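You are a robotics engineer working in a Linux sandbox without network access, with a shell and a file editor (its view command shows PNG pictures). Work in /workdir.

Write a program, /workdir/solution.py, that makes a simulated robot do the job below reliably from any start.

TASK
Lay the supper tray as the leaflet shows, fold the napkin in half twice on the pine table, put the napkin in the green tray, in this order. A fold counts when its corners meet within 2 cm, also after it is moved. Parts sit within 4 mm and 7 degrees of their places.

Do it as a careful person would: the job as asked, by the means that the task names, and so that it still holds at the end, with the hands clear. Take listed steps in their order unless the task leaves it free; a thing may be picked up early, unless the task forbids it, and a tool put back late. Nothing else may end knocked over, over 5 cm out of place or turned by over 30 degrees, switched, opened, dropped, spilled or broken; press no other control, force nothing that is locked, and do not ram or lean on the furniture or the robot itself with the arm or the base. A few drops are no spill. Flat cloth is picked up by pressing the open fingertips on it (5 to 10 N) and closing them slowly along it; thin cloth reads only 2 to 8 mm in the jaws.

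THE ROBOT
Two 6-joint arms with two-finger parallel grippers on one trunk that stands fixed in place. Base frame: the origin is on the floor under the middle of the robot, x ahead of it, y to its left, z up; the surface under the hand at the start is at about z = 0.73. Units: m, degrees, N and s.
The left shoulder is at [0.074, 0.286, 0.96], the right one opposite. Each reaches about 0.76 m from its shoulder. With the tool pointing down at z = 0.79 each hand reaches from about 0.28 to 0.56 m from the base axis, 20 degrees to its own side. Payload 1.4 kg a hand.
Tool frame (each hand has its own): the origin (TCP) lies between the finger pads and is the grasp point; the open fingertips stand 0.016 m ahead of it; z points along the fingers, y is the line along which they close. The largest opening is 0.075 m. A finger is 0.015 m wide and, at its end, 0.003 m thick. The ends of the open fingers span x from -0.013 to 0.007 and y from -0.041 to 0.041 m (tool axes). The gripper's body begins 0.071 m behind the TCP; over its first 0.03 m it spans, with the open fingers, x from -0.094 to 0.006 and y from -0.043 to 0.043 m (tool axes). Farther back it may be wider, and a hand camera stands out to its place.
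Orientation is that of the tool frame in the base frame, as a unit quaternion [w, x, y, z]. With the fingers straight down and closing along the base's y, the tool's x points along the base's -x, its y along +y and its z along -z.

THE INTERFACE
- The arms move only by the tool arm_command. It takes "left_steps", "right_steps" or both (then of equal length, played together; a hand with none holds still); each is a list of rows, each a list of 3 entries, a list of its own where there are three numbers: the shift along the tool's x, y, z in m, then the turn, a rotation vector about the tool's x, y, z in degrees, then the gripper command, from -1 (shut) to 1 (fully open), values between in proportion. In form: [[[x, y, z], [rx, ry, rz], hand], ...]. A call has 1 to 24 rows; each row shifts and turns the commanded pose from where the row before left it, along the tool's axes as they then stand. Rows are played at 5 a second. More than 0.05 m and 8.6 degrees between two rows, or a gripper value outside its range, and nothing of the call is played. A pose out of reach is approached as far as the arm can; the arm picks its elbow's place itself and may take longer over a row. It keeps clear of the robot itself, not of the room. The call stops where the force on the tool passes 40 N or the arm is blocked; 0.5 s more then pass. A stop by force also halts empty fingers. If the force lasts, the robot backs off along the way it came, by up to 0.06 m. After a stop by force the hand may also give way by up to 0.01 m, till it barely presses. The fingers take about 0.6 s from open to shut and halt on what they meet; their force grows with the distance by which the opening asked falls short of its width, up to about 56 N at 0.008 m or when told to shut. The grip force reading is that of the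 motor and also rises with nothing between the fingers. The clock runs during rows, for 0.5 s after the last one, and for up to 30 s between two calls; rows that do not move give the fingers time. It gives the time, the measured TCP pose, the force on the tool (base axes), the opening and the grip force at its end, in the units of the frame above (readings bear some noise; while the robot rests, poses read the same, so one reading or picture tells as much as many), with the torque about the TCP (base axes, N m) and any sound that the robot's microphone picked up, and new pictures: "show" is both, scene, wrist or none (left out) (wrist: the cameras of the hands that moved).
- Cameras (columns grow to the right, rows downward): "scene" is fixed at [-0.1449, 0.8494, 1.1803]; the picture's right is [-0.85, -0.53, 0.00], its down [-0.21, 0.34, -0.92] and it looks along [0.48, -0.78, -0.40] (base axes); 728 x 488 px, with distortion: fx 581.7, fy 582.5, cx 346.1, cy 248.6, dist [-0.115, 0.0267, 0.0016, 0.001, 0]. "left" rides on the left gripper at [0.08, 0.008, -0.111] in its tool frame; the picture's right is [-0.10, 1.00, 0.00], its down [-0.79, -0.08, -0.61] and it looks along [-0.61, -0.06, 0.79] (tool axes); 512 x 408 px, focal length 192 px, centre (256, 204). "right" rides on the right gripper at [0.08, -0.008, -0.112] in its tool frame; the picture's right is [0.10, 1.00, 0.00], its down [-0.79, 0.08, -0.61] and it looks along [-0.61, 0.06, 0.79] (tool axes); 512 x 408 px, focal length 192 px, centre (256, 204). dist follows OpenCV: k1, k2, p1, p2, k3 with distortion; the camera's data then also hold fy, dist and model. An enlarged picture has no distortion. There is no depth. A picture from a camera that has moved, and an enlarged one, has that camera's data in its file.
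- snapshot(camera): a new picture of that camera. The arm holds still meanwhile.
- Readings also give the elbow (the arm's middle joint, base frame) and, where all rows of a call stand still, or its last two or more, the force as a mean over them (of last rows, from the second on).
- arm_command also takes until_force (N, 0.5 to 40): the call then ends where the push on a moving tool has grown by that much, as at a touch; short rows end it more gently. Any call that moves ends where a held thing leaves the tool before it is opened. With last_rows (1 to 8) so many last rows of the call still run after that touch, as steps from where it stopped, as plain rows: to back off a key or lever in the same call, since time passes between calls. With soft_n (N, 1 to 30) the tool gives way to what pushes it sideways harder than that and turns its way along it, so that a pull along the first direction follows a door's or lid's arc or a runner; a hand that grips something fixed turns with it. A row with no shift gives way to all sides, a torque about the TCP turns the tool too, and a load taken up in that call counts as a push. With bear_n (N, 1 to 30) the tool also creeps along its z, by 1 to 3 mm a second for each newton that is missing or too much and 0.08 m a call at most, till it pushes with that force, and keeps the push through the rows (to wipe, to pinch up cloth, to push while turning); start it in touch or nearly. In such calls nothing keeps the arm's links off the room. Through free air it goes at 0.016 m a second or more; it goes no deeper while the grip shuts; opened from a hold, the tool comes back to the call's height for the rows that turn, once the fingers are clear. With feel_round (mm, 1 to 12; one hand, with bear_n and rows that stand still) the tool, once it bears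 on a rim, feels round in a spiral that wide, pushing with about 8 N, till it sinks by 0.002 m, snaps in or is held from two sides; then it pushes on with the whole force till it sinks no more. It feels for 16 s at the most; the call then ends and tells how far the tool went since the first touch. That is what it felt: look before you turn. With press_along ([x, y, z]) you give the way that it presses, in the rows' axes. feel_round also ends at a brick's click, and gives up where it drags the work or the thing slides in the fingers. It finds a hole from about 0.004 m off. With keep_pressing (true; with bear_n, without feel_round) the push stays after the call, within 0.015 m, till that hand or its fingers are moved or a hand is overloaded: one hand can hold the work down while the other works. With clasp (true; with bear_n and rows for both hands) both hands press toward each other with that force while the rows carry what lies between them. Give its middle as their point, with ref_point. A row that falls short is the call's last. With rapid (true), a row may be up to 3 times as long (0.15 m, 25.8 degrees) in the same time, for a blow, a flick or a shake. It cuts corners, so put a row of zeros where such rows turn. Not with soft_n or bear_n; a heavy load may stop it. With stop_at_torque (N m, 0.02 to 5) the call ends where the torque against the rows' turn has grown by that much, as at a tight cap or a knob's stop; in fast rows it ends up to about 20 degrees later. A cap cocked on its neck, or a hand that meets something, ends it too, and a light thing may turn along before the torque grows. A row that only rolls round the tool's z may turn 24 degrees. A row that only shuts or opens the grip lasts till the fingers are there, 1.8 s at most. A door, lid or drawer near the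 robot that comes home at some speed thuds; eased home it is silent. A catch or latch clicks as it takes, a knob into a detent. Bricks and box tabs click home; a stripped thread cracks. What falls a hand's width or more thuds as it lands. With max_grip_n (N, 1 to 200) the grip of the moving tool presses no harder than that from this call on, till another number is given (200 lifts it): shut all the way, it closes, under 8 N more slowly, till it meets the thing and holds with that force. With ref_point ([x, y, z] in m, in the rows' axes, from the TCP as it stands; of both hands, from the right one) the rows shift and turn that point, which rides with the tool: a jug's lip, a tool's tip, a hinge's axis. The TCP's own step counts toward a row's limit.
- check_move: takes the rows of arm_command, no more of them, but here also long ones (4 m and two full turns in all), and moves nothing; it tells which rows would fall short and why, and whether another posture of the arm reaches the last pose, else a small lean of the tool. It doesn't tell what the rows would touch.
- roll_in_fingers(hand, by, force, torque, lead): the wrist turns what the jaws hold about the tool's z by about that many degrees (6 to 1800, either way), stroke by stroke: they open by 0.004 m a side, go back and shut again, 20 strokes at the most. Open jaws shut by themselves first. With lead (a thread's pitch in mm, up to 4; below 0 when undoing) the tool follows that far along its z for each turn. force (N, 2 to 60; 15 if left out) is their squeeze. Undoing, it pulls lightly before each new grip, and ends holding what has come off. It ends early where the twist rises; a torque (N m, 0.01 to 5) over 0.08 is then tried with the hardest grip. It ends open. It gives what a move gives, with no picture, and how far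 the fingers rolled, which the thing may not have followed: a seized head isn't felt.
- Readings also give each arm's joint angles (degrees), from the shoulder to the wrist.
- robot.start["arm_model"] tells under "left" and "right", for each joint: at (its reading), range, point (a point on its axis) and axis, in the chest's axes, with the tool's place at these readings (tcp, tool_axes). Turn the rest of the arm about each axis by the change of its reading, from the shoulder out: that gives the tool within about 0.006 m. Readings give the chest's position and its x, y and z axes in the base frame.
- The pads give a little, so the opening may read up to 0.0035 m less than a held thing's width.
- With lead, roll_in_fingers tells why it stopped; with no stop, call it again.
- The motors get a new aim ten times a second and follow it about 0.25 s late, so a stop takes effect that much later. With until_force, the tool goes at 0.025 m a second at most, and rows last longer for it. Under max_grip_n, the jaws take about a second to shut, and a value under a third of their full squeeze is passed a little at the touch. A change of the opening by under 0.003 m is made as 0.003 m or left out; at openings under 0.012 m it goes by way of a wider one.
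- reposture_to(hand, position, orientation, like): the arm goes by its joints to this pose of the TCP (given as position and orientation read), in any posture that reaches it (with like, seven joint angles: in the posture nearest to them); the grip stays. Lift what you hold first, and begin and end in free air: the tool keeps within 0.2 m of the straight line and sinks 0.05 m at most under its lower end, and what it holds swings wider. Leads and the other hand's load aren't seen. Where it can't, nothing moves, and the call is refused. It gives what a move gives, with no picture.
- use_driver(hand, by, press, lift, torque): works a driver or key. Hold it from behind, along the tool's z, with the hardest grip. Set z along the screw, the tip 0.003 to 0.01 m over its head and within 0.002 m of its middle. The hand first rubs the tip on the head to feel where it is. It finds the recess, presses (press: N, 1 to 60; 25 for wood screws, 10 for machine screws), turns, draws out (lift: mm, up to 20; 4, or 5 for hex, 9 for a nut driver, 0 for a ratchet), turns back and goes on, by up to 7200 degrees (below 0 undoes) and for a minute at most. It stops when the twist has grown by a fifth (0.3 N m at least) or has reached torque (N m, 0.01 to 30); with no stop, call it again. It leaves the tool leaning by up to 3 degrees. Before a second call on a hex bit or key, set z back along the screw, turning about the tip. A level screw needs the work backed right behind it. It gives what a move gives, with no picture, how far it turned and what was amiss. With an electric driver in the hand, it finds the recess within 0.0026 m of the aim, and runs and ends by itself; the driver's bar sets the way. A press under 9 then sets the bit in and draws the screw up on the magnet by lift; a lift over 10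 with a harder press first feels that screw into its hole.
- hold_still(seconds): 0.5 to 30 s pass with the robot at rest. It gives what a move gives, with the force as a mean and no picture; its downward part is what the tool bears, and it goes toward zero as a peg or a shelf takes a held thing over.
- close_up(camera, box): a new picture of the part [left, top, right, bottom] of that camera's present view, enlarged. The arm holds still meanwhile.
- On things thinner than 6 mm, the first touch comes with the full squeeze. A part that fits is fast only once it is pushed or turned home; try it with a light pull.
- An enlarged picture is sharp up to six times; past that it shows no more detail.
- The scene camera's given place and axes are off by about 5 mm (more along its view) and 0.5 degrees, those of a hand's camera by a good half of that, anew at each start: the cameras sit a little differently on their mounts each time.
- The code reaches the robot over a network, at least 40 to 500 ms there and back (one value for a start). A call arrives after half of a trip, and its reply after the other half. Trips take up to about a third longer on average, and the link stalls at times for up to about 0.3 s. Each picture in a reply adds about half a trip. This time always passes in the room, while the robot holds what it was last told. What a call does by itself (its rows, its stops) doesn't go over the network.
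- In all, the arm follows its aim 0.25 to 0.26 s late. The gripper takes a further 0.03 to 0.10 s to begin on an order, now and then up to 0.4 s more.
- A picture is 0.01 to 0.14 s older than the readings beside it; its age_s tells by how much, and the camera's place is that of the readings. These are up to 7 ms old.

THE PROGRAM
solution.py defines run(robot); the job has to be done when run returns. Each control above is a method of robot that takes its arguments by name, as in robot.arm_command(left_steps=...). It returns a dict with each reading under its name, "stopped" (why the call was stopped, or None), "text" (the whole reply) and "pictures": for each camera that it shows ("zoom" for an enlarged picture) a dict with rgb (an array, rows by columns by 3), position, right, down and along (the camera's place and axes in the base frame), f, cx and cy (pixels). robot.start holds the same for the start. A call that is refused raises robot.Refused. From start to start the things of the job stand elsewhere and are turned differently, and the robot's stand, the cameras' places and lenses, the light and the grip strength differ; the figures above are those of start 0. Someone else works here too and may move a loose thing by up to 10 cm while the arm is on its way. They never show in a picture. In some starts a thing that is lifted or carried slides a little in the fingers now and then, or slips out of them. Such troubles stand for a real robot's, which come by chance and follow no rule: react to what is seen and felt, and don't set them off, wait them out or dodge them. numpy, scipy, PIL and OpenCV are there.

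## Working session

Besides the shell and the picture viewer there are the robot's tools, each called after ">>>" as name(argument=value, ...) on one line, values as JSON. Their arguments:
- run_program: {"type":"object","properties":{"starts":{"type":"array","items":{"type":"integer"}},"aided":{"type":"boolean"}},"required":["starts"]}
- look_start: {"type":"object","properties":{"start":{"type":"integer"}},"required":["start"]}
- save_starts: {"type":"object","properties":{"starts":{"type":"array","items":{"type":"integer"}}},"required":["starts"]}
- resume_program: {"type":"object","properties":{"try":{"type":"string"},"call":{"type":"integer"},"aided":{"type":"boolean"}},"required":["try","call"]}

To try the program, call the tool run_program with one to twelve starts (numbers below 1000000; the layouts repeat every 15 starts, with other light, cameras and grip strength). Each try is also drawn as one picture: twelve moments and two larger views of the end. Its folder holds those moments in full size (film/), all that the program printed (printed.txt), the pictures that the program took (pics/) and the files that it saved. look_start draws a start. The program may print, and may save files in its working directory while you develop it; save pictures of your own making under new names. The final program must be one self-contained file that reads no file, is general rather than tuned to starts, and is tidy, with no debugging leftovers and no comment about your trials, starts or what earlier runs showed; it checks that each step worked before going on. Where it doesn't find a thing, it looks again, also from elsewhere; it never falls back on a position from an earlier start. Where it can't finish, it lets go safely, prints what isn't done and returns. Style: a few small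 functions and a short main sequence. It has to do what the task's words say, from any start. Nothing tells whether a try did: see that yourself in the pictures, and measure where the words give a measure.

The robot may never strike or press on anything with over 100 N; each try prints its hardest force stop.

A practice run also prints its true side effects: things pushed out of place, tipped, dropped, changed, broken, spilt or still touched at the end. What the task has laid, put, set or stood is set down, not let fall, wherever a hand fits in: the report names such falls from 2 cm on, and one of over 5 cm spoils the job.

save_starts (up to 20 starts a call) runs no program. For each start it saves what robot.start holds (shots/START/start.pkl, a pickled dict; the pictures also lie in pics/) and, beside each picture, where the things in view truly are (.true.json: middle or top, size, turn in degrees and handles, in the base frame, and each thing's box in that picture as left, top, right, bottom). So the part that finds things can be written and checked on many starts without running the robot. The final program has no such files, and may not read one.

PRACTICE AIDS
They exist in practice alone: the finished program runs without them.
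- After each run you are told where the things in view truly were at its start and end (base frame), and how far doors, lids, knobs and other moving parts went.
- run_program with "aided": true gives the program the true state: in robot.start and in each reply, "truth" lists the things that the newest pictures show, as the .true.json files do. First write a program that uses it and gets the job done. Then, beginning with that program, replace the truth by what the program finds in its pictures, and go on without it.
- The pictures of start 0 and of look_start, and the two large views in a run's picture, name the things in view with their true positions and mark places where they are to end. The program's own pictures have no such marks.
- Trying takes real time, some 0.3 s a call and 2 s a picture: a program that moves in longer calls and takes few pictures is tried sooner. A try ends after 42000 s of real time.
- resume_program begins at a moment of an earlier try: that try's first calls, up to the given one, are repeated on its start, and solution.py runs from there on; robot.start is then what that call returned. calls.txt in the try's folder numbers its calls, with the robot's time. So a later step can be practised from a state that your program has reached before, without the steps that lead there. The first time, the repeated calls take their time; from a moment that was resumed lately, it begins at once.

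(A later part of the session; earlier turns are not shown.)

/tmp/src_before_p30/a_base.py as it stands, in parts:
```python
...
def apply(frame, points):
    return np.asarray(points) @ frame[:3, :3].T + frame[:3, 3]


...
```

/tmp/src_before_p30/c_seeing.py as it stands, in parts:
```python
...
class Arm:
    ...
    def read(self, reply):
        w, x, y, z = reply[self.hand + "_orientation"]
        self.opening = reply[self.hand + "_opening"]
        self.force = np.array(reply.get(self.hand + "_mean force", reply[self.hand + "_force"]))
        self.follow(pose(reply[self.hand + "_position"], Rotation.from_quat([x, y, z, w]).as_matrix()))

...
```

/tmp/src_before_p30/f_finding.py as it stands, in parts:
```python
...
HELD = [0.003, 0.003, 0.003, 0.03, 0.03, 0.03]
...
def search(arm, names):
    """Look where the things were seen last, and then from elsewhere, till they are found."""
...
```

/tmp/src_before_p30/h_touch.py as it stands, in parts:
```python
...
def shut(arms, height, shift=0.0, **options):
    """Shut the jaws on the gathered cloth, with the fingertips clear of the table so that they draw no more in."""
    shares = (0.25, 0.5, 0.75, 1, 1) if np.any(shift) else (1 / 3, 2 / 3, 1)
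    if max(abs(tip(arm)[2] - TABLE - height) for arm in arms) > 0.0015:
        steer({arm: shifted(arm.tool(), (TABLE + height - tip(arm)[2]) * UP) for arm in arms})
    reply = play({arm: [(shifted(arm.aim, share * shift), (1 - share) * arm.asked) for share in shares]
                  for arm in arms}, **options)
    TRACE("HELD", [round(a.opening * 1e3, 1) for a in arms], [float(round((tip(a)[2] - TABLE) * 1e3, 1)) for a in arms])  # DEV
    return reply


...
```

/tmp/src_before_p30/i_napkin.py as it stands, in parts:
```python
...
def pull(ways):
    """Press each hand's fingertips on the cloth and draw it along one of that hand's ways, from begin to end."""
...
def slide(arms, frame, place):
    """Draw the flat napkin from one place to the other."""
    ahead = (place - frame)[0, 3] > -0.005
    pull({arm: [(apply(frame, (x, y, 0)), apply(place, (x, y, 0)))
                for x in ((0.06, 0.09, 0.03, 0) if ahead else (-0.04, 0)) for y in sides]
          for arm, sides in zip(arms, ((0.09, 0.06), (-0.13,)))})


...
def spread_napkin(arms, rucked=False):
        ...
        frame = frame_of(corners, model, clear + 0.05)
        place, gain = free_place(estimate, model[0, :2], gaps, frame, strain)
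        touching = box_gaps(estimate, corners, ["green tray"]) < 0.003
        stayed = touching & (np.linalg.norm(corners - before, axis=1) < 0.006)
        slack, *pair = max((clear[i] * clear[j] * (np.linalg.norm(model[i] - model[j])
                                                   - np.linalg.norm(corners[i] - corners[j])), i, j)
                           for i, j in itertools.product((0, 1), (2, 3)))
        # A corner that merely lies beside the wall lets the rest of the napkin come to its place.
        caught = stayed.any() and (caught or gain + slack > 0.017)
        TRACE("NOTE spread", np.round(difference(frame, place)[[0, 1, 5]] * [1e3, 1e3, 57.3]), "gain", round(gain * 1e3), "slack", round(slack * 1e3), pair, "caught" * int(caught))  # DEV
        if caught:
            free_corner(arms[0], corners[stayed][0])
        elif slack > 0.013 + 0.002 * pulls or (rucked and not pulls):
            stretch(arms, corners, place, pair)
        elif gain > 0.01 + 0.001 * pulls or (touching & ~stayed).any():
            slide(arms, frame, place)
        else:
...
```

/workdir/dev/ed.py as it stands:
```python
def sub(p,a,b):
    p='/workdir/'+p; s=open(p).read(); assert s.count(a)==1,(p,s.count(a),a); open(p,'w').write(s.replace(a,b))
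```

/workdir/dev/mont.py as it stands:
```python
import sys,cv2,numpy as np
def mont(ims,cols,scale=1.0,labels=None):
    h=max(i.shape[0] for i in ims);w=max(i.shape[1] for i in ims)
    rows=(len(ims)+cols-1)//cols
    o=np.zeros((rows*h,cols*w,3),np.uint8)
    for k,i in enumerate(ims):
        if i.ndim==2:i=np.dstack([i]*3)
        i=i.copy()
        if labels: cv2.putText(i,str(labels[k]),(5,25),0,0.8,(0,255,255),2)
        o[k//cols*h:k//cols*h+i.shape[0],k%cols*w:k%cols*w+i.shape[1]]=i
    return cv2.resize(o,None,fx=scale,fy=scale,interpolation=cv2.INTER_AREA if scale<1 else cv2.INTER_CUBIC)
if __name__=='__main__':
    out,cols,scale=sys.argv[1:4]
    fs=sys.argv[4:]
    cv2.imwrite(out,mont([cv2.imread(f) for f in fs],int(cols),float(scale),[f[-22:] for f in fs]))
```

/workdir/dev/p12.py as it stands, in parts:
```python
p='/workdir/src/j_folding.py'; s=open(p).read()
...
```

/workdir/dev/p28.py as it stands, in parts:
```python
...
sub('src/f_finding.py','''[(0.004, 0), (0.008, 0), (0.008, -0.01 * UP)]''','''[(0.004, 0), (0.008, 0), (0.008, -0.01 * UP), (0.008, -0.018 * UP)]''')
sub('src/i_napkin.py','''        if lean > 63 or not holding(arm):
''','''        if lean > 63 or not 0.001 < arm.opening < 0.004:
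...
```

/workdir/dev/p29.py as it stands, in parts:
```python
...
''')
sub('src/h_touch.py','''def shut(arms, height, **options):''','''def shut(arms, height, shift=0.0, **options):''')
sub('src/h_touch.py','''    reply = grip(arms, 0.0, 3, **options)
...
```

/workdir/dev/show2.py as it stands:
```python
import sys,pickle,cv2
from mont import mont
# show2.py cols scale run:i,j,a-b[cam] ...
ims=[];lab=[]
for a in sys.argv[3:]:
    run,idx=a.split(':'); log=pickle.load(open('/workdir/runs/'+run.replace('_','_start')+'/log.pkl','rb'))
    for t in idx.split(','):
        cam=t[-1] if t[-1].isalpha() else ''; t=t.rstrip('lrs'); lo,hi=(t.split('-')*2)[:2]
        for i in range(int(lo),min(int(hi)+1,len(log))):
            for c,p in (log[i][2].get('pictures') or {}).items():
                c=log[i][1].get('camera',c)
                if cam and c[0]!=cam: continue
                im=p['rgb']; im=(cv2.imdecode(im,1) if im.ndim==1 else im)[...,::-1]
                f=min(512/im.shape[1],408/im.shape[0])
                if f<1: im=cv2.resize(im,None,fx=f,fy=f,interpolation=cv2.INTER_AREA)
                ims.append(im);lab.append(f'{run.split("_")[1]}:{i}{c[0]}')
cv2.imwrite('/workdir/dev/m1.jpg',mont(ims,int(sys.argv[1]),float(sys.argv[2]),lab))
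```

```bash
cd /workdir; sed -n '/napkin FOLD1/,$p' runs/122_start658/out.txt | grep "napkin\|NOTE [^a]\|HELD\|Trying\|Not done\|station\|stopped" | cut -c1-200 | head -60; cd dev; python3 - <<'E'
import glob,re
for f in sorted(glob.glob('/workdir/runs/*_start*/out.txt')):
    run=int(f.split('/')[-2][:3]); s=int(f.split('start')[1].split('/')[0])
    if run<89: continue
    t=open(f,errors='ignore').read()
    m=re.search(r'NOTE spread (.*)caught',t)
    if m: print(run,s,'L%d'%(s%15),m[1])
E
```

```text
  napkin FOLD1 [[0.549, -0.292, 0.732], [0.537, 0.03, 0.733], [0.532, 0.039, 0.732], [0.546, -0.284, 0.731]] 0.761 0.52
   NOTE ends [-135.    9.]
  napkin pressed [[0.549, -0.292, 0.732], [0.537, 0.03, 0.733], [0.532, 0.039, 0.732], [0.546, -0.284, 0.731]] 0.745 0.53
   NOTE end -9 -2
   HELD [2.4] [7.6]
  napkin scooped [[0.551, -0.282, 0.732], [0.51, 0.033, 0.731], [0.496, 0.029, 0.731], [0.548, -0.274, 0.731]] 0.755 0.49
   NOTE end 1 6
   NOTE surplus 0.0
  napkin down [[0.551, -0.283, 0.731], [0.519, -0.211, 0.75], [0.506, -0.216, 0.745], [0.548, -0.274, 0.731]] 0.769 0.25
   NOTE ends [-14. 156.]
   NOTE gaps [-16.  -8.   0.   8.]
  napkin wings [[0.551, -0.283, 0.731], [0.54, -0.298, 0.731], [0.526, -0.29, 0.736], [0.548, -0.274, 0.731]] 0.766 0.27
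   NOTE ends [ -4. 168.]
   NOTE gaps []
  napkin wings [[0.552, -0.283, 0.731], [0.541, -0.298, 0.731], [0.527, -0.291, 0.734], [0.549, -0.274, 0.731]] 0.749 0.29
  napkin seen [[0.551, -0.283, 0.731], [0.541, -0.298, 0.731], [0.528, -0.291, 0.734], [0.549, -0.274, 0.731]] 0.749 0.29
  napkin FOLD2 [[0.551, -0.283, 0.731], [0.541, -0.298, 0.731], [0.528, -0.291, 0.734], [0.549, -0.274, 0.731]] 0.749 0.29
   NOTE ends [-158.    2.]
  napkin creased [[0.551, -0.273, 0.731], [0.545, -0.284, 0.731], [0.53, -0.281, 0.734], [0.548, -0.264, 0.731]] 0.751 0.28
   NOTE more 8
   NOTE ends [-154.   20.]
   HELD 0.0
  napkin held [[0.55, -0.283, 0.731], [0.543, -0.295, 0.731], [0.529, -0.292, 0.734], [0.547, -0.274, 0.731]] 0.75 0.28
   NOTE ends [-166.    6.]
   HELD 0.0
  napkin held [[0.548, -0.306, 0.731], [0.541, -0.317, 0.731], [0.527, -0.314, 0.734], [0.545, -0.297, 0.731]] 0.75 0.27
   NOTE ends [-190.  -14.]
   HELD 0.0
  napkin held [[0.543, -0.336, 0.731], [0.535, -0.347, 0.731], [0.522, -0.343, 0.734], [0.54, -0.327, 0.731]] 0.75 0.28
Trying again: the fingers do not get hold of the fold
  napkin seen [[0.543, -0.336, 0.731], [0.535, -0.347, 0.731], [0.522, -0.343, 0.734], [0.54, -0.327, 0.731]] 0.75 0.28
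  napkin FOLD2 [[0.543, -0.336, 0.731], [0.535, -0.347, 0.731], [0.522, -0.343, 0.734], [0.54, -0.327, 0.731]] 0.75 0.28
   NOTE ends [-161.   -2.]
  napkin creased [[0.543, -0.334, 0.731], [0.537, -0.343, 0.732], [0.523, -0.34, 0.734], [0.54, -0.324, 0.731]] 0.752 0.27
   NOTE more 8
   NOTE ends [-164.   12.]
   HELD 0.0
  napkin held [[0.543, -0.344, 0.731], [0.537, -0.354, 0.732], [0.523, -0.351, 0.734], [0.54, -0.335, 0.731]] 0.751 0.28
   NOTE ends [-178.    1.]
   HELD 0.0
  napkin held [[0.54, -0.363, 0.731], [0.534, -0.372, 0.732], [0.52, -0.37, 0.734], [0.537, -0.354, 0.731]] 0.751 0.27
   NOTE ends [-198.  -19.]
Trying again: a pose is out of reach
  napkin seen [[0.54, -0.363, 0.731], [0.534, -0.372, 0.732], [0.52, -0.37, 0.734], [0.537, -0.354, 0.731]] 0.751 0.27
  napkin FOLD2 [[0.54, -0.363, 0.731], [0.534, -0.372, 0.732], [0.52, -0.37, 0.734], [0.537, -0.354, 0.731]] 0.751 0.27
   NOTE ends [-159.   -1.]
  napkin creased [[0.54, -0.361, 0.731], [0.535, -0.369, 0.732], [0.521, -0.367, 0.734], [0.537, -0.351, 0.731]] 0.751 0.27
  napkin drawn [[0.539, -0.306, 0.731], [0.534, -0.315, 0.732], [0.521, -0.312, 0.734], [0.536, -0.297, 0.731]] 0.751 0.28
   NOTE more 8
   NOTE ends [-165.   11.]
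   HELD 0.0
  napkin held [[0.54, -0.31, 0.731], [0.535, -0.319, 0.732], [0.521, -0.317, 0.734], [0.537, -0.301, 0.731]] 0.75 0.27
   NOTE ends [-170.    5.]
   HELD 0.0
  napkin held [[0.537, -0.327, 0.731], [0.532, -0.336, 0.732], [0.519, -0.333, 0.734], [0.534, -0.318, 0.731]] 0.75 0.27
   NOTE ends [-188.  -11.]
   HELD 0.0
  napkin held [[0.533, -0.355, 0.731], [0.527, -0.363, 0.732], [0.514, -0.36, 0.734], [0.53, -0.345, 0.731]] 0.75 0.27
Trying again: the fingers do not get hold of the fold
  napkin seen [[0.533, -0.355, 0.731], [0.527, -0.363, 0.732], [0.514, -0.36, 0.734], [0.53, -0.345, 0.731]] 0.75 0.27
98 349 L4 [-1. -6.  4.] gain 16 slack 18 [0, 2] 
98 364 L4 [-2. -8.  4.] gain 16 slack 17 [0, 2] 
98 379 L4 [  4. -12.   3.] gain 22 slack 14 [0, 2] 
99 394 L4 [-2. -7.  4.] gain 17 slack 15 [0, 2] 
105 439 L4 [  0. -10.   4.] gain 21 slack 11 [0, 2] 
106 409 L4 [-1. -9.  4.] gain 16 slack 14 [0, 2] 
106 469 L4 [-1. -9.  4.] gain 15 slack 15 [0, 2] 
113 499 L4 [-3. -7.  4.] gain 12 slack 14 [0, 2] 
113 514 L4 [-2. -8.  3.] gain 13 slack 14 [0, 2] 
113 529 L4 [-1. -8.  4.] gain 17 slack 15 [0, 2] 
113 544 L4 [-1. -8.  4.] gain 15 slack 18 [0, 2] 
113 574 L4 [ -0. -10.   4.] gain 17 slack 15 [0, 2] 
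113 589 L4 [ -2. -10.   4.] gain 16 slack 11 [0, 2] 
113 604 L4 [-4. -5.  5.] gain 13 slack 13 [0, 2] 
114 499 L4 [-3. -8.  4.] gain 16 slack 13 [0, 2] 
114 544 L4 [-2. -9.  4.] gain 14 slack 17 [0, 2] 
114 574 L4 [ 1. -9.  4.] gain 18 slack 17 [0, 2] 
114 589 L4 [ -1. -10.   3.] gain 16 slack 13 [0, 2] 
114 604 L4 [  0. -10.   3.] gain 17 slack 14 [0, 2] 
115 409 L4 [-2. -7.  4.] gain 15 slack 11 [0, 2] 
115 469 L4 [-3. -8.  4.] gain 14 slack 16 [0, 2] 
115 529 L4 [-1. -6.  4.] gain 16 slack 13 [0, 2] 
115 544 L4 [-3. -7.  4.] gain 13 slack 17 [0, 2] 
115 604 L4 [-2. -7.  5.] gain 14 slack 15 [0, 2] 
115 619 L4 [-2. -6.  5.] gain 15 slack 17 [0, 2] 
115 634 L4 [-1. -8.  4.] gain 17 slack 15 [0, 2] 
122 649 L4 [-3. -5.  5.] gain 17 slack 12 [0, 2] 
122 654 L9 [-0. -6.  2.] gain 11 slack 6 [0, 2] 
122 664 L4 [-0. -9.  4.] gain 15 slack 12 [0, 2] 
```

```bash
cd /workdir; sed -n '/napkin creased/,$p' runs/122_start658/out.txt | cut -c1-210 | sed -n 1,42p; echo ...; tail -42 runs/122_start658/out.txt | cut -c1-210; grep -c "HELD 0.0" runs/1[0-2]*_start*/out.txt | grep -v ":0"
```

```text
  napkin creased [[0.551, -0.273, 0.731], [0.545, -0.284, 0.731], [0.53, -0.281, 0.734], [0.548, -0.264, 0.731]] 0.751 0.28
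#340 t=532.8   r11 [ 0.331 -0.325  0.948] F[0.4, 0.3, -0.2] o=13.6 g=0
#341 close_up {'camera': 'scene', 'box': [241, 192, 357, 269]}
   reaching left 0 1
   NOTE more 8
#342 t=538.2 {'show': 'wrist'}  l18 [ 0.474 -0.142  0.819] F[-0.9, -0.5, 1.1] o=39.9 g=0
   fit l tray 20 20 20 0.12 arm [ 3.  -0.4 -0.7] [ 0.1 -0.2  0.1] at [ 0.2842 -0.2894  0.73  ] [ 0.  -0.  -0.2]
   NOTE ends [-154.   20.]
#343 t=539.9 {'max_grip_n': 200}  l2 [ 0.471 -0.125  0.788] F[-0.1, 0.2, 0.6] o=39.9 g=0
   NOTE above [ 1. -2.  3.]
#344 t=542.2   l6 [ 0.468 -0.123  0.76 ] F[-2.0, 0.2, 2.9] o=39.8 g=0
   drift press [-2.4 -0.  -2.6][0.7 0.9 0.3]
#345 t=544.4   l6 [ 0.471 -0.155  0.762] F[-3.9, 3.4, 2.5] o=39.9 g=0
   drift under [ 1.2 -2.5  1.2][ 0.1 -0.1  0.3]
#346 close_up {'camera': 'left', 'box': [126, 70, 386, 278]}
#347 t=547.7   l8 [ 0.468 -0.144  0.765] F[1.9, -1.7, -1.6] o=0.0 g=43
#348 close_up {'camera': 'left', 'box': [126, 70, 386, 278]}
   HELD 0.0
  napkin held [[0.55, -0.283, 0.731], [0.543, -0.295, 0.731], [0.529, -0.292, 0.734], [0.547, -0.274, 0.731]] 0.75 0.28
#349 t=550.0   l2 [ 0.468 -0.143  0.764] F[0.4, 0.3, -0.8] o=39.9 g=0
#350 t=551.4   l2 [ 0.469 -0.121  0.784] F[1.3, -1.4, -1.0] o=39.9 g=0
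#351 t=553.6 {'show': 'wrist'}  l6 [ 0.469 -0.142  0.818] F[-1.0, 1.4, -0.3] o=39.9 g=0
   fit l tray 29 29 29 0.13 arm [ 0.8  0.2 -0.1] [-0.  -0.1 -0.1] at [ 0.2842 -0.2894  0.73  ] [ 0.  -0.  -0.2]
   NOTE ends [-166.    6.]
#352 t=555.4 {'max_grip_n': 200}  l2 [ 0.469 -0.141  0.792] F[0.4, 0.1, 0.6] o=39.9 g=0
   NOTE above [ 0. -4.  6.]
#353 t=557.6   l6 [ 0.466 -0.138  0.761] F[-1.2, 0.5, 2.4] o=39.9 g=0
   drift press [-3.2 -0.6 -2.3][ 0.8  0.9 -0.1]
#354 t=559.9   l6 [ 0.469 -0.18   0.764] F[-2.1, 2.2, 1.1] o=39.9 g=0
   drift under [ 0.  -3.   1.7][0.1 0.1 0.1]
#355 close_up {'camera': 'left', 'box': [126, 70, 386, 278]}
#356 t=563.2   l8 [ 0.466 -0.168  0.765] F[-0.1, -0.4, 0.2] o=0.0 g=43
#357 close_up {'camera': 'left', 'box': [126, 70, 386, 278]}
   HELD 0.0
  napkin held [[0.548, -0.306, 0.731], [0.541, -0.317, 0.731], [0.527, -0.314, 0.734], [0.545, -0.297, 0.731]] 0.75 0.27
#358 t=565.8   l2 [ 0.466 -0.167  0.766] F[0.4, -0.2, -0.1] o=39.9 g=0
#359 t=567.4   l3 [ 0.465 -0.134  0.784] F[2.3, -1.9, -1.0] o=39.9 g=0
#360 t=569.6 {'show': 'wrist'}  l6 [ 0.467 -0.14   0.815] F[-1.5, 0.6, 0.8] o=39.9 g=0
   fit l tray 31 31 31 0.2 arm [ 1.2  0.1 -0.2] [-0.  -0.1 -0.1] at [ 0.2842 -0.2894  0.73  ] [ 0.  -0.  -0.2]
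   NOTE ends [-190.  -14.]
#361 t=571.4 {'max_grip_n': 200}  l2 [ 0.468 -0.158  0.786] F[-0.1, -0.3, 1.2] o=39.9 g=0
   NOTE above [-0. -0.  1.]
...
#491 t=831.9 {'show': 'wrist'}  l6 [ 0.456 -0.213  0.817] F[-0.5, 0.3, 0.2] o=39.9 g=0
   fit l tray 32 32 32 0.11 arm [ 0.5  0.2 -0.3] [ 0.  -0.1 -0.1] at [ 0.2842 -0.2894  0.73  ] [ 0.   0.  -0.3]
   NOTE ends [-193.  -11.]
#492 t=833.8 {'max_grip_n': 200}  l2 [ 0.456 -0.228  0.79 ] F[3.1, -3.2, -1.2] o=39.9 g=0
   NOTE above [1. 0. 3.]
#493 t=836.1   l6 [ 0.456 -0.228  0.766] F[1.7, -0.8, 2.4] o=39.8 g=0
   drift press [ 0.6 -0.3  0.5][0.3 0.2 0.1]
#494 t=838.3   l6 [ 0.449 -0.268  0.769] F[-0.5, 0.0, 0.5] o=39.9 g=0
   drift under [-5.6  7.1  2.4][ 0.  -0.2  0.1]
#495 close_up {'camera': 'left', 'box': [126, 70, 386, 278]}
#496 t=841.7   l8 [ 0.453 -0.264  0.768] F[1.2, -0.9, 0.0] o=1.7 g=48
#497 close_up {'camera': 'left', 'box': [126, 70, 386, 278]}
   HELD 1.7
  napkin held [[0.532, -0.397, 0.731], [0.527, -0.407, 0.732], [0.514, -0.404, 0.734], [0.529, -0.388, 0.731]] 0.754 0.27
#498 t=844.2   l3 [ 0.451 -0.243  0.791] F[2.0, -1.8, -1.7] o=1.7 g=47
   station 0 0 0
#500 t=850.6   l24 [0.354 0.121 0.812] F[1.6, -0.6, -0.7] o=1.5 g=48
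#501 t=852.0   l2 [0.346 0.151 0.813] F[1.4, -0.3, -0.4] o=1.5 g=47
   station 0 0 0
#503 t=854.9   l7 [0.347 0.254 0.803] F[-0.6, -1.3, 0.5] o=1.5 g=47
   station 0 0 0
#505 t=857.4   l5 [0.349 0.324 0.794] F[-0.6, -1.2, 0.9] o=1.5 g=47
   station 0 0 0
#507 t=860.0   l5 [0.349 0.388 0.781] F[-1.4, -0.4, -0.3] o=1.5 g=47
   station 0 0 0
#509 t=861.9   l1 [0.351 0.394 0.766] F[1.3, 0.8, -0.5] o=1.5 g=47
#510 close_up {'camera': 'scene', 'box': [125, 257, 373, 423]}
  napkin carried [[0.432, 0.23, 0.737], [0.424, 0.219, 0.745], [0.42, 0.242, 0.74], [0.429, 0.24, 0.736]] 0.761 0.26
#511 t=864.4   l2 [0.352 0.396 0.766] F[0.0, 0.1, 0.1] o=16.3 g=0
   station 0 0 0
#513 t=866.5   l3 [0.351 0.426 0.807] F[-1.1, -1.3, 0.2] o=16.3 g=0
   station 0 0 0
#515 t=868.9   l4 [0.356 0.406 0.872] F[0.3, 0.4, -0.3] o=16.3 g=0
#516 t=872.1 {'show': 'wrist'}  l11 [0.27  0.162 1.025] F[-0.4, 0.9, -1.2] o=74.5 g=0 r11 [ 0.27  -0.129  1.03 ] F[-0.9, 0.0, -0.2] o=75.0 g=0
   fit r tray 53 51 51 0.12 arm [0.3 0.1 0.1] [-0.1 -0.1  0. ] at [ 0.2842 -0.2894  0.73  ] [ 0.   0.  -0.3]
   fit r green tray 49 49 49 0.0 arm [-0.2 -0.4  0.4] [ 0.1 -0.  -0. ] at [0.3563 0.3202 0.7299] [-0.   0.  -1.4]
   fit l green tray 52 52 52 0.0 arm [ 0.  -0.2 -0.1] [-0.1 -0.1  0. ] at [0.3563 0.3202 0.7299] [-0.   0.  -1.4]
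   fit l tray 71 69 68 0.12 arm [-0.1  0.3  0.1] [-0. -0.  0.] at [ 0.2842 -0.2894  0.73  ] [ 0.   0.  -0.3]
   NOTE inside 1.0 7080
#517 close_up {'camera': 'scene', 'box': [152, 273, 355, 409]}
  napkin TRAY [[0.432, 0.23, 0.737], [0.424, 0.219, 0.746], [0.42, 0.242, 0.74], [0.429, 0.24, 0.736]] 0.761 0.27
wall 1428.962830066681 cpu 37.664144471
runs/100_start397/out.txt:1
runs/100_start400/out.txt:4
runs/105_start433/out.txt:3
runs/115_start604/out.txt:2
runs/115_start619/out.txt:2
runs/122_start655/out.txt:1
runs/122_start658/out.txt:10
```

```bash
cd /workdir/dev; python3 show2.py 3 0.9 122_658:341,346,348,355,357,495 && python3 -c "
from PIL import Image; print(Image.open('m1.jpg').size)"
```

```text
(1382, 734)
```

View /workdir/dev/m1.jpg

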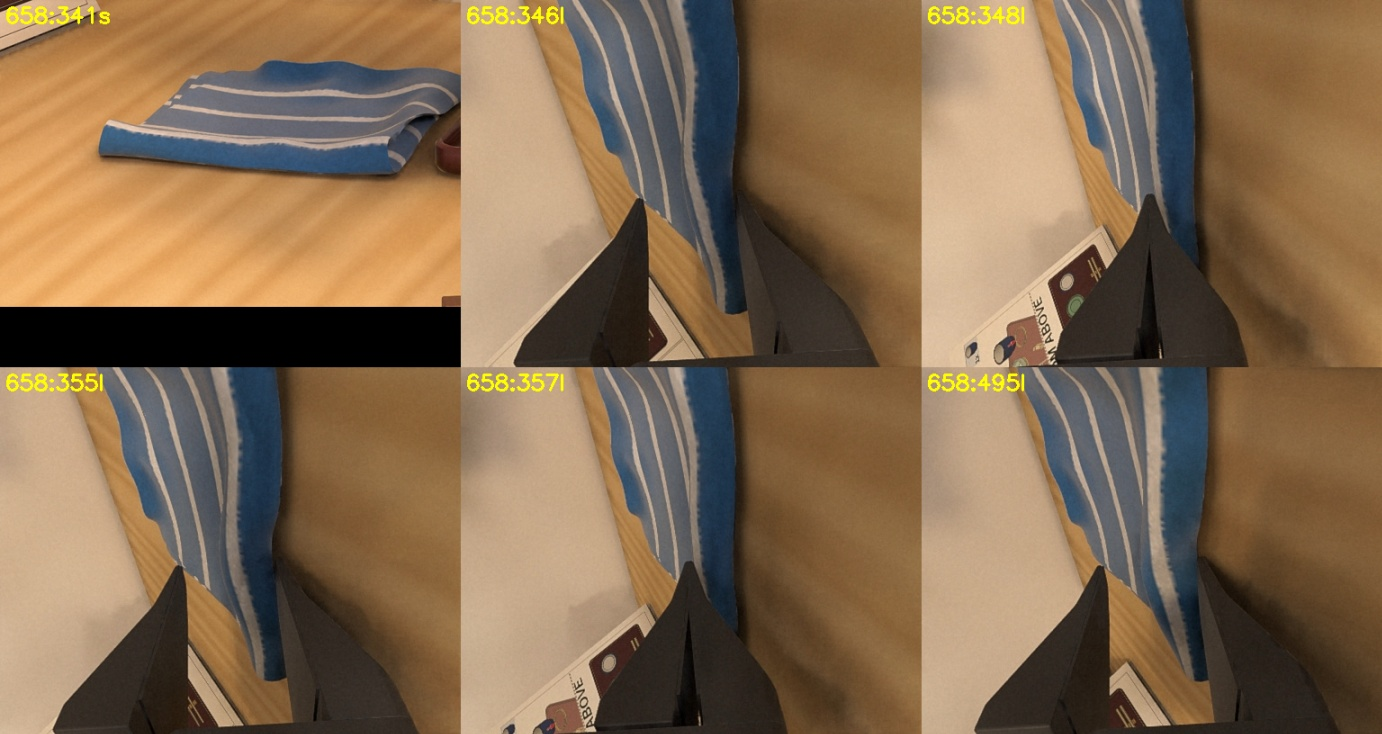

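```bash
cd /workdir/dev; cat t138.py | head -30; python3 t138.py 122 115 106
```

```text
import glob,re,sys,itertools,numpy as np,collections
runs=[int(a) for a in sys.argv[1:]] or (100,105,106,115)
R=[]
for f in sorted(glob.glob('/workdir/runs/*_start*/out.txt')):
    run=int(f.split('/')[-2][:3])
    if run not in runs: continue
    t=open(f,errors='ignore').read(); s=int(f.split('start')[1].split('/')[0])
    g=lambda k,t=t:[np.array(eval(x))*1e3 for x in re.findall(r'napkin %s (\[\[.*\]\])'%k,t)]
    if not g('FOLD2') or not g('pressed'): continue
    seg=t[t.index('napkin pressed'):t.index('napkin FOLD2')]
    a=g('pressed')[0]; b=g('FOLD2')[-1]; q=(g('TRAY') or g('FOLD2'))[-1]
    y=(a[1]+a[2]-a[0]-a[3])[:2]; y/=np.linalg.norm(y); M=np.array([[y[1],-y[0]],y])
    rel=((b-b[3])[:3,:2]@M.T).ravel()
    D=lambda q:max(np.linalg.norm(q[i]-q[j]) for i,j in itertools.combinations(range(4),2))
    h=re.findall(r'HELD \[([\d.]+)\] \[(.*?)\]',seg); sur=re.findall(r'surplus (\S+)',seg)
    print('%d_%d L%-2d F2 %2.0f end %2.0f'%(run,s,s%15,D(b),D(q)),'c0 (%3.0f %3.0f) c1 (%3.0f %3.0f) c2 (%3.0f %3.0f)'%tuple(rel),'slide %2.0f'%((g('scooped')[-1]-a)[[0,3],:2]@y).mean(),'sur',*sur,' '.join('%s@%s'%x for x in h))
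    if D(b)<24: R.append(rel)
print(len(R),np.mean(R,0).round(1),np.std(R,0).round(1))
106_397 L7  F2 12 end 14 c0 (  3  -6) c1 (  5 -10) c2 (  3  -2) slide 12 sur 2.5@9.3
106_400 L10 F2 14 end 19 c0 (  3  -5) c1 ( -4 -13) c2 ( -5   1) slide 13 sur 2.5@6.9
106_409 L4  F2 19 end 16 c0 (  4  -7) c1 (  5 -16) c2 ( -1   1) slide 25 sur 1.9@8.0 2.2@12.3
106_411 L6  F2 18 end 13 c0 (  4 -10) c1 (  8 -16) c2 (  7  -3) slide 10 sur 2.5@8.0
106_422 L2  F2 32 end 33 c0 ( 21   7) c1 ( 17 -22) c2 ( 13 -24) slide 22 sur 7.9@5.0 2.4@6.9
106_433 L13 F2  9 end 11 c0 (  2  -4) c1 (  2  -8) c2 ( -4  -1) slide 13 sur 9.5@7.3 2.0@8.0
106_442 L7  F2  8 end 10 c0 (  2  -5) c1 (  3  -8) c2 (  4   0) slide 12 sur 2.6@9.5
106_457 L7  F2 14 end 14 c0 (  6  -6) c1 (  6 -13) c2 (  5   0) slide 12 sur 3.0@7.6
106_458 L8  F2 23 end 19 c0 (  2  -7) c1 ( -7 -16) c2 (-21  -7) slide 12 sur 2.2@7.8
106_459 L9  F2 16 end 12 c0 (  3  -8) c1 (  2 -16) c2 ( -0  -6) slide 11 sur 2.7@5.9
106_460 L10 F2 13 end 10 c0 ( -0  -6) c1 (  4 -12) c2 (  4  -5) slide 11 sur 2.7@8.4
115_400 L10 F2 35 end 30 c0 (  9 -11) c1 ( 13  -7) c2 (-20  -3) slide 23 sur 0.0 1.5@12.9 2.2@11.3
115_409 L4  F2 57 end 65 c0 ( 13   2) c1 (-28  42) c2 ( -5  -9) slide 22 sur 1.1 2.4@10.2
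115_411 L6  F2 19 end 13 c0 (  3  -9) c1 (  8 -17) c2 (  6  -8) slide  7 sur 0.0 2.7@8.2
115_427 L7  F2 21 end 24 c0 ( 12   0) c1 (  4 -19) c2 (  5   1) slide 32 sur 10.0 10.1@7.8 2.4@5.8 2.8@12.3
115_433 L13 F2 13 end 12 c0 (  9  -4) c1 (  5 -12) c2 (  4  -1) slide 10 sur 1.0 2.5@8.3
115_469 L4  F2 13 end 17 c0 (  9 -10) c1 (  6  -7) c2 (  3  -1) slide 13 sur 0.0 2.3@6.2
115_529 L4  F2 19 end 19 c0 (  7  -8) c1 (  6 -17) c2 (  8   1) slide 26 sur 0.0 0.0@6.2 4.0@4.9 2.6@7.2
115_544 L4  F2 13 end 12 c0 (  5  -6) c1 (  5 -12) c2 (  4  -4) slide 12 sur 0.0 8.7@8.1 2.1@9.5
115_604 L4  F2 35 end 36 c0 (  6  -8) c1 (  0 -24) c2 (  9   7) slide 11 sur 0.0 8.3@7.7 2.6@7.8
115_619 L4  F2 47 end 76 c0 ( 14   1) c1 (-28 -20) c2 ( -2  -8) slide 64 sur 19.8 1.8@11.2 2.4@7.4 8.8@8.0 5.6@9.7 2.0@7.3 2.6@8.2 3.4@13.1
115_634 L4  F2 33 end 37 c0 (  6  -6) c1 ( -6 -32) c2 (-19 -25) slide 18 sur 0.0 1.6@6.4 8.8@8.3 2.2@7.4
122_647 L2  F2 15 end 12 c0 (  8  -7) c1 (  7 -14) c2 (  2  -2) slide  5 sur 0.0 2.9@6.2
122_649 L4  F2 11 end 12 c0 (  7  -6) c1 (  3 -11) c2 (  1  -1) slide 12 sur 0.0 2.2@5.0
122_650 L5  F2 14 end 17 c0 (  4  -8) c1 (  5 -10) c2 (  8   4) slide 12 sur 0.0 2.6@4.5
122_652 L7  F2 10 end 14 c0 (  5  -7) c1 (  4  -8) c2 (  2   2) slide 10 sur 0.0 3.1@5.0
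122_653 L8  F2  9 end 13 c0 (  0  -9) c1 (  3  -8) c2 (  3  -3) slide  5 sur 0.0 8.6@6.8 2.2@6.5
122_654 L9  F2 20 end 23 c0 (  8 -13) c1 ( -1 -15) c2 ( -7  -6) slide 11 sur 0.0 7.7@4.7 3.3@5.0
122_655 L10 F2 38 end 45 c0 ( -2 -19) c1 ( -2 -19) c2 (-33 -19) slide 17 sur 0.0 2.0@4.9 2.0@5.8
122_658 L13 F2 22 end 24 c0 (  3 -10) c1 ( -4 -18) c2 (-17 -14) slide 10 sur 0.0 2.4@7.6
122_662 L2  F2 15 end 11 c0 (  5  -6) c1 (  4 -14) c2 (  1  -5) slide  6 sur 0.0 2.4@6.5
122_664 L4  F2 15 end 16 c0 (  7  -8) c1 (  3 -14) c2 (  8  -1) slide 14 sur 0.0 1.8@5.0 2.4@6.6
122_667 L7  F2 16 end 19 c0 (  2 -10) c1 (  8 -14) c2 (  7  -2) slide  8 sur 0.0 2.6@6.0
26 [  4.8  -7.    3.5 -12.9   1.2  -2.4] [2.9 2.5 3.6 3.4 6.9 3.7]
```

```bash
cd /workdir/dev; cat > t156.py <<'E'
import glob,re,sys,itertools,numpy as np
R=[]
for f in sorted(glob.glob('/workdir/runs/*_start*/out.txt')):
    run=int(f.split('/')[-2][:3])
    if run not in (89,98,99,100,105,106,115,122): continue
    t=open(f,errors='ignore').read(); s=int(f.split('start')[1].split('/')[0])
    g=lambda k,t=t:[np.array(eval(x))*1e3 for x in re.findall(r'napkin %s (\[\[.*\]\])'%k,t)]
    if not g('FOLD2') or not g('pressed'): continue
    seg=t[t.index('napkin pressed'):t.index('napkin FOLD2')]
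    if len(g('scooped'))!=1: continue
    a=g('pressed')[0]; b=g('FOLD2')[-1]; sc=g('scooped')[-1]; dn=g('down')[-1]; w=g('wings')
    y=(a[1]+a[2]-a[0]-a[3])[:2]; y/=np.linalg.norm(y); M=np.array([[y[1],-y[0],0],[*y,0],[0,0,1]])
    rel=lambda q:(q-q[3])@M.T
    e=re.findall(r'NOTE end (\S+) (\S+)',seg); h=re.findall(r'HELD \[([\d.]+)\]',seg)
    d=(sc-a)@M.T
    R.append((rel(b)[2,0],'%d_%d L%-2d'%(run,s,s%15),'F1 c2-c1 %3.0f %3.0f'%tuple(((a[2]-a[1])@M.T)[:2]),'sc c1 %3.0f %3.0f %2.0f c2 %3.0f %3.0f %2.0f'%(*d[1],*d[2]),'dn c1 %3.0f %3.0f %2.0f c2 %3.0f %3.0f %2.0f'%(*rel(dn)[1],*rel(dn)[2]),'w0 c2 %3.0f %3.0f %2.0f'%tuple(rel(w[0])[2]),'n%d'%len(w),'F2 c1 %3.0f %3.0f c2 %3.0f %3.0f %d'%(*rel(b)[1,:2],*rel(b)[2]),'e',e[0][0],e[-1][0],'h',*h))
R.sort()
for r in R[:16]+R[16::4]: print(*r[1:])
E
python3 t156.py
```

```text
106_458 L8  F1 c2-c1  -0   6 sc c1 -17  10 -1 c2 -27   7  0 dn c1 -19  69 36 c2 -35  65 51 w0 c2 -23  -6  7 n1 F2 c1  -7 -16 c2 -21  -7 2 e -1 1 h 2.2
98_348 L3  F1 c2-c1 -11  14 sc c1 -21  14  3 c2 -25   9  0 dn c1 -27  72 28 c2 -47  77 10 w0 c2 -20 -14  2 n1 F2 c1   1 -15 c2 -19 -15 2 e -14 -1 h 2.1
122_658 L13 F1 c2-c1  -5   9 sc c1 -27   4 -2 c2 -36  -9 -1 dn c1 -26  64 19 c2 -40  60 14 w0 c2 -23 -15  5 n2 F2 c1  -4 -18 c2 -17 -14 3 e -9 1 h 2.4
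99_389 L14 F1 c2-c1 -14  14 sc c1 -15  14 -1 c2 -24   1 -1 dn c1 -10  73 21 c2 -26  65 17 w0 c2 -15  -9 15 n1 F2 c1   4 -20 c2 -15 -10 8 e -20 -1 h 3.1
98_379 L4  F1 c2-c1  -9   8 sc c1 -13   4 20 c2 -14  11  2 dn c1 -14  40 46 c2 -37  71 12 w0 c2 -15  -7 15 n2 F2 c1 -13 -23 c2 -14 -10 7 e 2 -2 h 2.5
89_340 L10 F1 c2-c1  -4   7 sc c1 -16  13 -2 c2 -22   8 -1 dn c1 -17  77 27 c2 -28  74  8 w0 c2 -12  -9  3 n1 F2 c1  -2 -16 c2 -11  -9 2 e -9 -3 h 2.5
99_380 L5  F1 c2-c1  -4   8 sc c1 -16  18 -1 c2 -23  11 -1 dn c1 -18  77 35 c2 -28  75  9 w0 c2 -10  -7  2 n1 F2 c1  -2 -12 c2 -10  -7 2 e -4 0 h 2.6
99_388 L13 F1 c2-c1  -1   7 sc c1 -22   7 -1 c2 -22   4 -1 dn c1 -38  76 18 c2 -34  75  8 w0 c2  -9  -8  3 n1 F2 c1  -6 -17 c2  -8  -7 3 e -4 -4 h 2.5
89_346 L1  F1 c2-c1  -4   7 sc c1 -15  10 -1 c2 -21   5 -1 dn c1 -21  78 25 c2 -32  76 15 w0 c2  -8  -4  5 n1 F2 c1  -2 -16 c2  -8  -5 4 e -3 -2 h 2.7
99_386 L11 F1 c2-c1  -3   6 sc c1 -15   9 -1 c2 -17   5  0 dn c1 -23  81 28 c2 -31  81 17 w0 c2  -9  -3  9 n1 F2 c1  -5 -13 c2  -8  -3 3 e -5 -4 h 2.7
100_398 L8  F1 c2-c1  -2   5 sc c1 -19   9  0 c2 -17   5 -1 dn c1 -27  82 24 c2 -29  81 10 w0 c2  -9  -2  3 n1 F2 c1 -10 -14 c2  -8  -3 3 e -1 -4 h 2.4
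100_403 L13 F1 c2-c1  -2   7 sc c1 -20   9 -2 c2 -25   4 -1 dn c1 -23  75 30 c2 -41  78 12 w0 c2  -8  -6  3 n1 F2 c1  -4 -18 c2  -8  -6 3 e -2 -3 h 2.6
99_384 L9  F1 c2-c1  -4   8 sc c1 -16  12 -1 c2 -23   6  0 dn c1 -22  76 28 c2 -35  74 11 w0 c2  -9  -6  4 n1 F2 c1  -3 -17 c2  -8  -6 4 e -3 0 h 2.7
122_654 L9  F1 c2-c1  -8   7 sc c1 -22 -14 40 c2 -24   4  0 dn c1 -14  18 53 c2 -25  63  8 w0 c2  -8  -6 14 n1 F2 c1  -1 -15 c2  -7  -6 12 e -3 3 h 7.7 3.3
89_342 L12 F1 c2-c1  -2   8 sc c1 -12  -2 30 c2 -18   9 -1 dn c1 -22  15 38 c2 -28  84  9 w0 c2 -10   2 17 n1 F2 c1  -7  -9 c2  -7  -1 3 e -8 -8 h 2.5
98_355 L10 F1 c2-c1  -4   6 sc c1 -16   9 -1 c2 -16   7 -1 dn c1 -20  74 16 c2 -20  71  6 w0 c2  -7  -8  2 n1 F2 c1  -4 -17 c2  -7  -8 2 e -10 -5 h 2.6
99_385 L10 F1 c2-c1  -2   7 sc c1 -19  14 -1 c2 -19   9 -1 dn c1 -34  87 13 c2 -33  85  8 w0 c2  -7  -8  2 n1 F2 c1  -6 -15 c2  -6  -7 3 e -4 -2 h 2.7
115_409 L4  F1 c2-c1  -7   5 sc c1 -33  19  2 c2 -19  15  2 dn c1 -27  72 25 c2 -28  65 47 w0 c2 -11   5 22 n2 F2 c1 -28  42 c2  -5  -9 0 e 1 8 h 2.4
106_433 L13 F1 c2-c1  -2   7 sc c1  -7   7 19 c2 -25   7 -1 dn c1  -3  15 43 c2 -26  74  9 w0 c2  -4  -0  4 n1 F2 c1   2  -8 c2  -4  -1 3 e 0 5 h 9.5 2.0
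105_440 L5  F1 c2-c1  -4   7 sc c1 -15   9 -1 c2 -18   5 -1 dn c1  -7  69 25 c2 -16  69  8 w0 c2  -3  -2  5 n1 F2 c1   3 -13 c2  -2  -3 3 e -4 0 h 6.4
105_436 L1  F1 c2-c1  -3   7 sc c1  -6   3 13 c2 -20   4 -1 dn c1  -1   6 31 c2 -11  61 13 w0 c2  -4   0 10 n3 F2 c1   4  -5 c2  -1  -2 3 e -4 1 h 9.2
106_459 L9  F1 c2-c1  -3   8 sc c1 -14  12 -2 c2 -13   8 -1 dn c1 -20  76 26 c2 -20  74  3 w0 c2  -0  -6  6 n1 F2 c1   2 -16 c2  -0  -6 5 e -2 4 h 2.7
122_662 L2  F1 c2-c1  -6   4 sc c1 -17   2 -1 c2 -19  -1  0 dn c1 -20  82 29 c2 -27  81 21 w0 c2  -0  -5  3 n1 F2 c1   4 -14 c2   1  -5 3 e -7 -1 h 2.4
105_427 L7  F1 c2-c1  -3   5 sc c1 -14  13 -1 c2 -19  10 -1 dn c1  -6  67 26 c2 -13  66  7 w0 c2   0  -5  2 n1 F2 c1   5 -14 c2   1  -4 3 e -6 2 h 2.8
105_437 L2  F1 c2-c1   0   2 sc c1 -17   8 -1 c2 -15   7  0 dn c1 -27  84 24 c2 -21  78  4 w0 c2   1  -0  3 n1 F2 c1   1 -12 c2   2   1 3 e -7 -2 h 2.6
122_653 L8  F1 c2-c1  -2   7 sc c1  -3 -10 22 c2 -16  -2  0 dn c1  -4   8 38 c2  -6  61 12 w0 c2   2  -2 12 n1 F2 c1   3  -8 c2   3  -3 2 e -2 1 h 8.6 2.2
106_460 L10 F1 c2-c1  -1   7 sc c1 -17  12  0 c2 -16   8 -1 dn c1 -25  85 20 c2 -24  82  5 w0 c2   4  -5  2 n1 F2 c1   4 -12 c2   4  -5 2 e -5 3 h 2.7
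105_435 L0  F1 c2-c1   0   6 sc c1 -14  12  0 c2 -15   7 -1 dn c1  -8  70 22 c2  -8  71 11 w0 c2   5   1  4 n1 F2 c1   4 -13 c2   5   1 5 e -2 3 h 2.5
106_411 L6  F1 c2-c1  -1   7 sc c1 -19   9  1 c2 -19   6  0 dn c1 -19  76 26 c2 -16  75 12 w0 c2   6  -3  2 n1 F2 c1   8 -16 c2   7  -3 3 e -7 1 h 2.5
100_396 L6  F1 c2-c1  -0   6 sc c1 -16  12  1 c2 -16   8  0 dn c1 -18  83 20 c2 -17  83 11 w0 c2   7   1  3 n1 F2 c1   9 -10 c2   8   2 3 e -4 -2 h 2.6
106_422 L2  F1 c2-c1 -13   8 sc c1 -27  10 29 c2 -14 -12 13 dn c1 -12  75 50 c2 -11  60 32 w0 c2   3  -2 10 n2 F2 c1  17 -22 c2  13 -24 3 e -8 11 h 7.9 2.4
```

```bash
cd /workdir/dev; cat > t157.py <<'E'
import glob,re,sys,itertools,numpy as np
Q=[]
for f in sorted(glob.glob('/workdir/runs/*_start*/out.txt')):
    run=int(f.split('/')[-2][:3])
    if run not in (105,106,115,122): continue
    t=open(f,errors='ignore').read(); s=int(f.split('start')[1].split('/')[0])
    g=lambda k,t=t:[np.array(eval(x))*1e3 for x in re.findall(r'napkin %s (\[\[.*\]\])'%k,t)]
    if not g('TRAY'): continue
    q=g('TRAY')[-1]; q=q-q[3]
    if run<122: q[1:3,1]+=1.5
    D=max(np.linalg.norm(q[i]-q[j]) for i,j in itertools.combinations(range(4),2))
    if D<28: Q.append(q)
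Q=np.array(Q); print(len(Q)); print(Q.mean(0).round(1)); print(Q.std(0).round(1))
for dx in (-2,0,2,4):
    out=[]
    for dy in (-3,-1.5,0,1.5,3,4.5):
        q=Q.copy(); q[:,1:3]+=(dx,dy,0)
        D=np.max([np.linalg.norm(q[:,i]-q[:,j],axis=1) for i,j in itertools.combinations(range(4),2)],axis=0)
        out.append('%4.1f/%2d/%2d'%(D.mean(),(D>17).sum(),(D>20).sum()))
    print(dx,*out)
E
python3 t157.py
```

```text
36
[[ 5.2 -7.   0.6]
 [ 3.9 -5.   1.7]
 [ 2.4  6.2  3.6]
 [ 0.   0.   0. ]]
[[2.7 3.  0.5]
 [3.4 5.1 1.5]
 [4.8 3.5 2. ]
 [0.  0.  0. ]]
-2 14.5/ 8/ 4 15.4/11/ 4 16.5/16/ 5 17.6/18/ 9 18.9/24/14 20.1/32/18
0 14.1/ 8/ 4 14.9/ 9/ 3 16.0/12/ 4 17.3/19/ 8 18.5/23/11 19.8/29/18
2 14.0/ 8/ 2 14.8/ 9/ 3 15.9/11/ 5 17.1/18/ 7 18.4/23/ 9 19.7/29/17
4 14.3/ 8/ 2 15.1/ 8/ 2 16.1/ 8/ 7 17.2/20/ 7 18.4/24/ 8 19.7/31/19
```

```bash
cd /workdir/dev; cat > t158.py <<'E'
import glob,re,sys,itertools,numpy as np
R=[]
D=lambda q:max(np.linalg.norm(q[i]-q[j]) for i,j in itertools.combinations(range(4),2))
for f in sorted(glob.glob('/workdir/runs/*_start*/out.txt')):
    run=int(f.split('/')[-2][:3])
    if run not in (79,89,98,99,100,105,106,115,122): continue
    t=open(f,errors='ignore').read(); s=int(f.split('start')[1].split('/')[0])
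    g=lambda k,t=t:[np.array(eval(x))*1e3 for x in re.findall(r'napkin %s (\[\[.*\]\])'%k,t)]
    if not g('TRAY'): continue
    a=g('pressed')[0]; b=g('FOLD2')[0]; c=g('creased')[0]; q=g('TRAY')[-1]
    if D(b)>26: continue
    y=(a[1]+a[2]-a[0]-a[3])[:2]; y/=np.linalg.norm(y); M=np.array([[y[1],-y[0]],y])
    o=lambda p,M:M@(p[1]+p[2]-p[0]-p[3])[:2]/2
    h=re.findall(r'HELD ([\d.]+)\n',t[t.index('napkin creased'):])
    R.append((o(b,M)[1],o(c,M)[1],o(q,np.eye(2))[1],o(b,M)[0],o(q,np.eye(2))[0],D(b),D(c),D(q),len(h),float(h[-1]),run,s))
R=np.array(sorted(R))
print(len(R)); print('  oF2  ocr  oend  xF2  xend  dF2  dcr  dend  tries hold | n>19  n')
for part in np.array_split(R,8):
    print(*['%5.1f'%v for v in part.mean(0)[:10]],'|',(np.maximum(np.minimum(part[:,5],part[:,6]),part[:,7])>19).sum(),len(part),' sd oend %.1f'%part[:,2].std())
for run in (100,105,106,115,122): print(run,R[R[:,10]==run].mean(0)[:8].round(1))
E
python3 t158.py
```

```text
85
  oF2  ocr  oend  xF2  xend  dF2  dcr  dend  tries hold | n>19  n
 -9.5  -5.0  -0.9  -3.2  -0.3  20.3  15.8  17.6   1.5   2.1 | 4 11  sd oend 4.9
 -7.6  -2.0   0.5  -5.1  -3.8  18.1  14.5  15.2   1.3   2.3 | 1 11  sd oend 3.4
 -6.2  -0.9   2.0  -4.3  -3.7  16.2  13.2  14.2   1.3   2.2 | 0 11  sd oend 1.6
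 -4.5   0.3   2.7  -0.6  -0.5  16.2  13.9  15.1   1.1   2.2 | 2 11  sd oend 3.1
 -3.5   1.2   4.0  -0.6   0.0  14.1  13.9  15.4   1.2   2.2 | 1 11  sd oend 1.6
 -2.4   1.0   2.9   0.3  -0.1  13.2  12.4  13.0   1.4   2.2 | 0 10  sd oend 2.2
 -0.6   2.4   3.5   0.5  -0.5  12.1  13.6  14.1   1.2   2.2 | 1 10  sd oend 0.9
  2.3   5.0   6.6   2.4   2.2  13.3  15.6  16.8   1.5   2.2 | 1 10  sd oend 2.9
100 [-3.3  0.1  2.2 -0.  -0.3 14.8 14.3 15.5]
105 [-3.7  0.2  2.4  1.4 -0.2 15.3 13.7 15. ]
106 [-4.3  1.   4.2 -0.6  1.3 14.6 13.7 13.9]
115 [-5.7 -1.9  1.   1.1  1.9 17.4 16.7 18.8]
122 [-2.8  1.2  3.8  0.7  0.7 13.9 13.1 15.4]
```

```bash
cd /workdir/dev; cat > p31.py <<'E'
from ed import sub
sub('src/i_napkin.py','''    """Draw the flat napkin from one place to the other."""
    ahead = (place - frame)[0, 3] > -0.005
    pull({arm: [(apply(frame, (x, y, 0)), apply(place, (x, y, 0)))
                for x in ((0.06, 0.09, 0.03, 0) if ahead else (-0.04, 0)) for y in sides]
          for arm, sides in zip(arms, ((0.09, 0.06), (-0.13,)))})
''','''    """Draw the flat napkin from one place to the other; each hand leads its side, as pushed cloth rucks up."""
    ways = {}
    for arm, sides in zip(arms, ((0.09, 0.06), (-0.13,))):
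        ahead = (place - frame)[0] @ (0, sides[0], 0, 1) > -0.001
        ways[arm] = [(apply(frame, (x, y, 0)), apply(place, (x, y, 0)))
                     for x in ((0.06, 0.09, 0.03, 0) if ahead else (-0.07, -0.04, 0)) for y in sides]
    pull(ways)
''')
sub('src/i_napkin.py','gain + slack > 0.017','gain + slack > 0.022')
sub('src/h_touch.py','''    """Shut the jaws on the gathered cloth, with the fingertips clear of the table so that they draw no more in."""
''','''    """Shut the jaws on the gathered cloth, with the fingertips clear of the table so that they draw no more in.

    The hand moves by the shift meanwhile, which keeps one finger from dragging the top layer.
    """
''')
E
python3 p31.py; cat e46.py; cd ..; python3 dev/build.py e46.py
```

```text
def main(r):
    estimate = Estimate(); arms = [Arm(r, hand, estimate) for hand in HANDS]; TRACE('arms', arms); survey(arms)
    left, right = arms
    move({left: [lookout(0.33, 0.4, 0.93, 0)]})
    search(right, list(VESSELS))
    for name in VESSELS: lay(right, name, seen=True)
    travel(right, shifted(right.tool(), HOVER * UP), WIDE)
    expect_napkin(arms, sum(left.estimate.get(name)[:3] for name in TRAYS) / 2 + 0.12 * AHEAD)
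    spread_napkin(arms)
2080 lines
```

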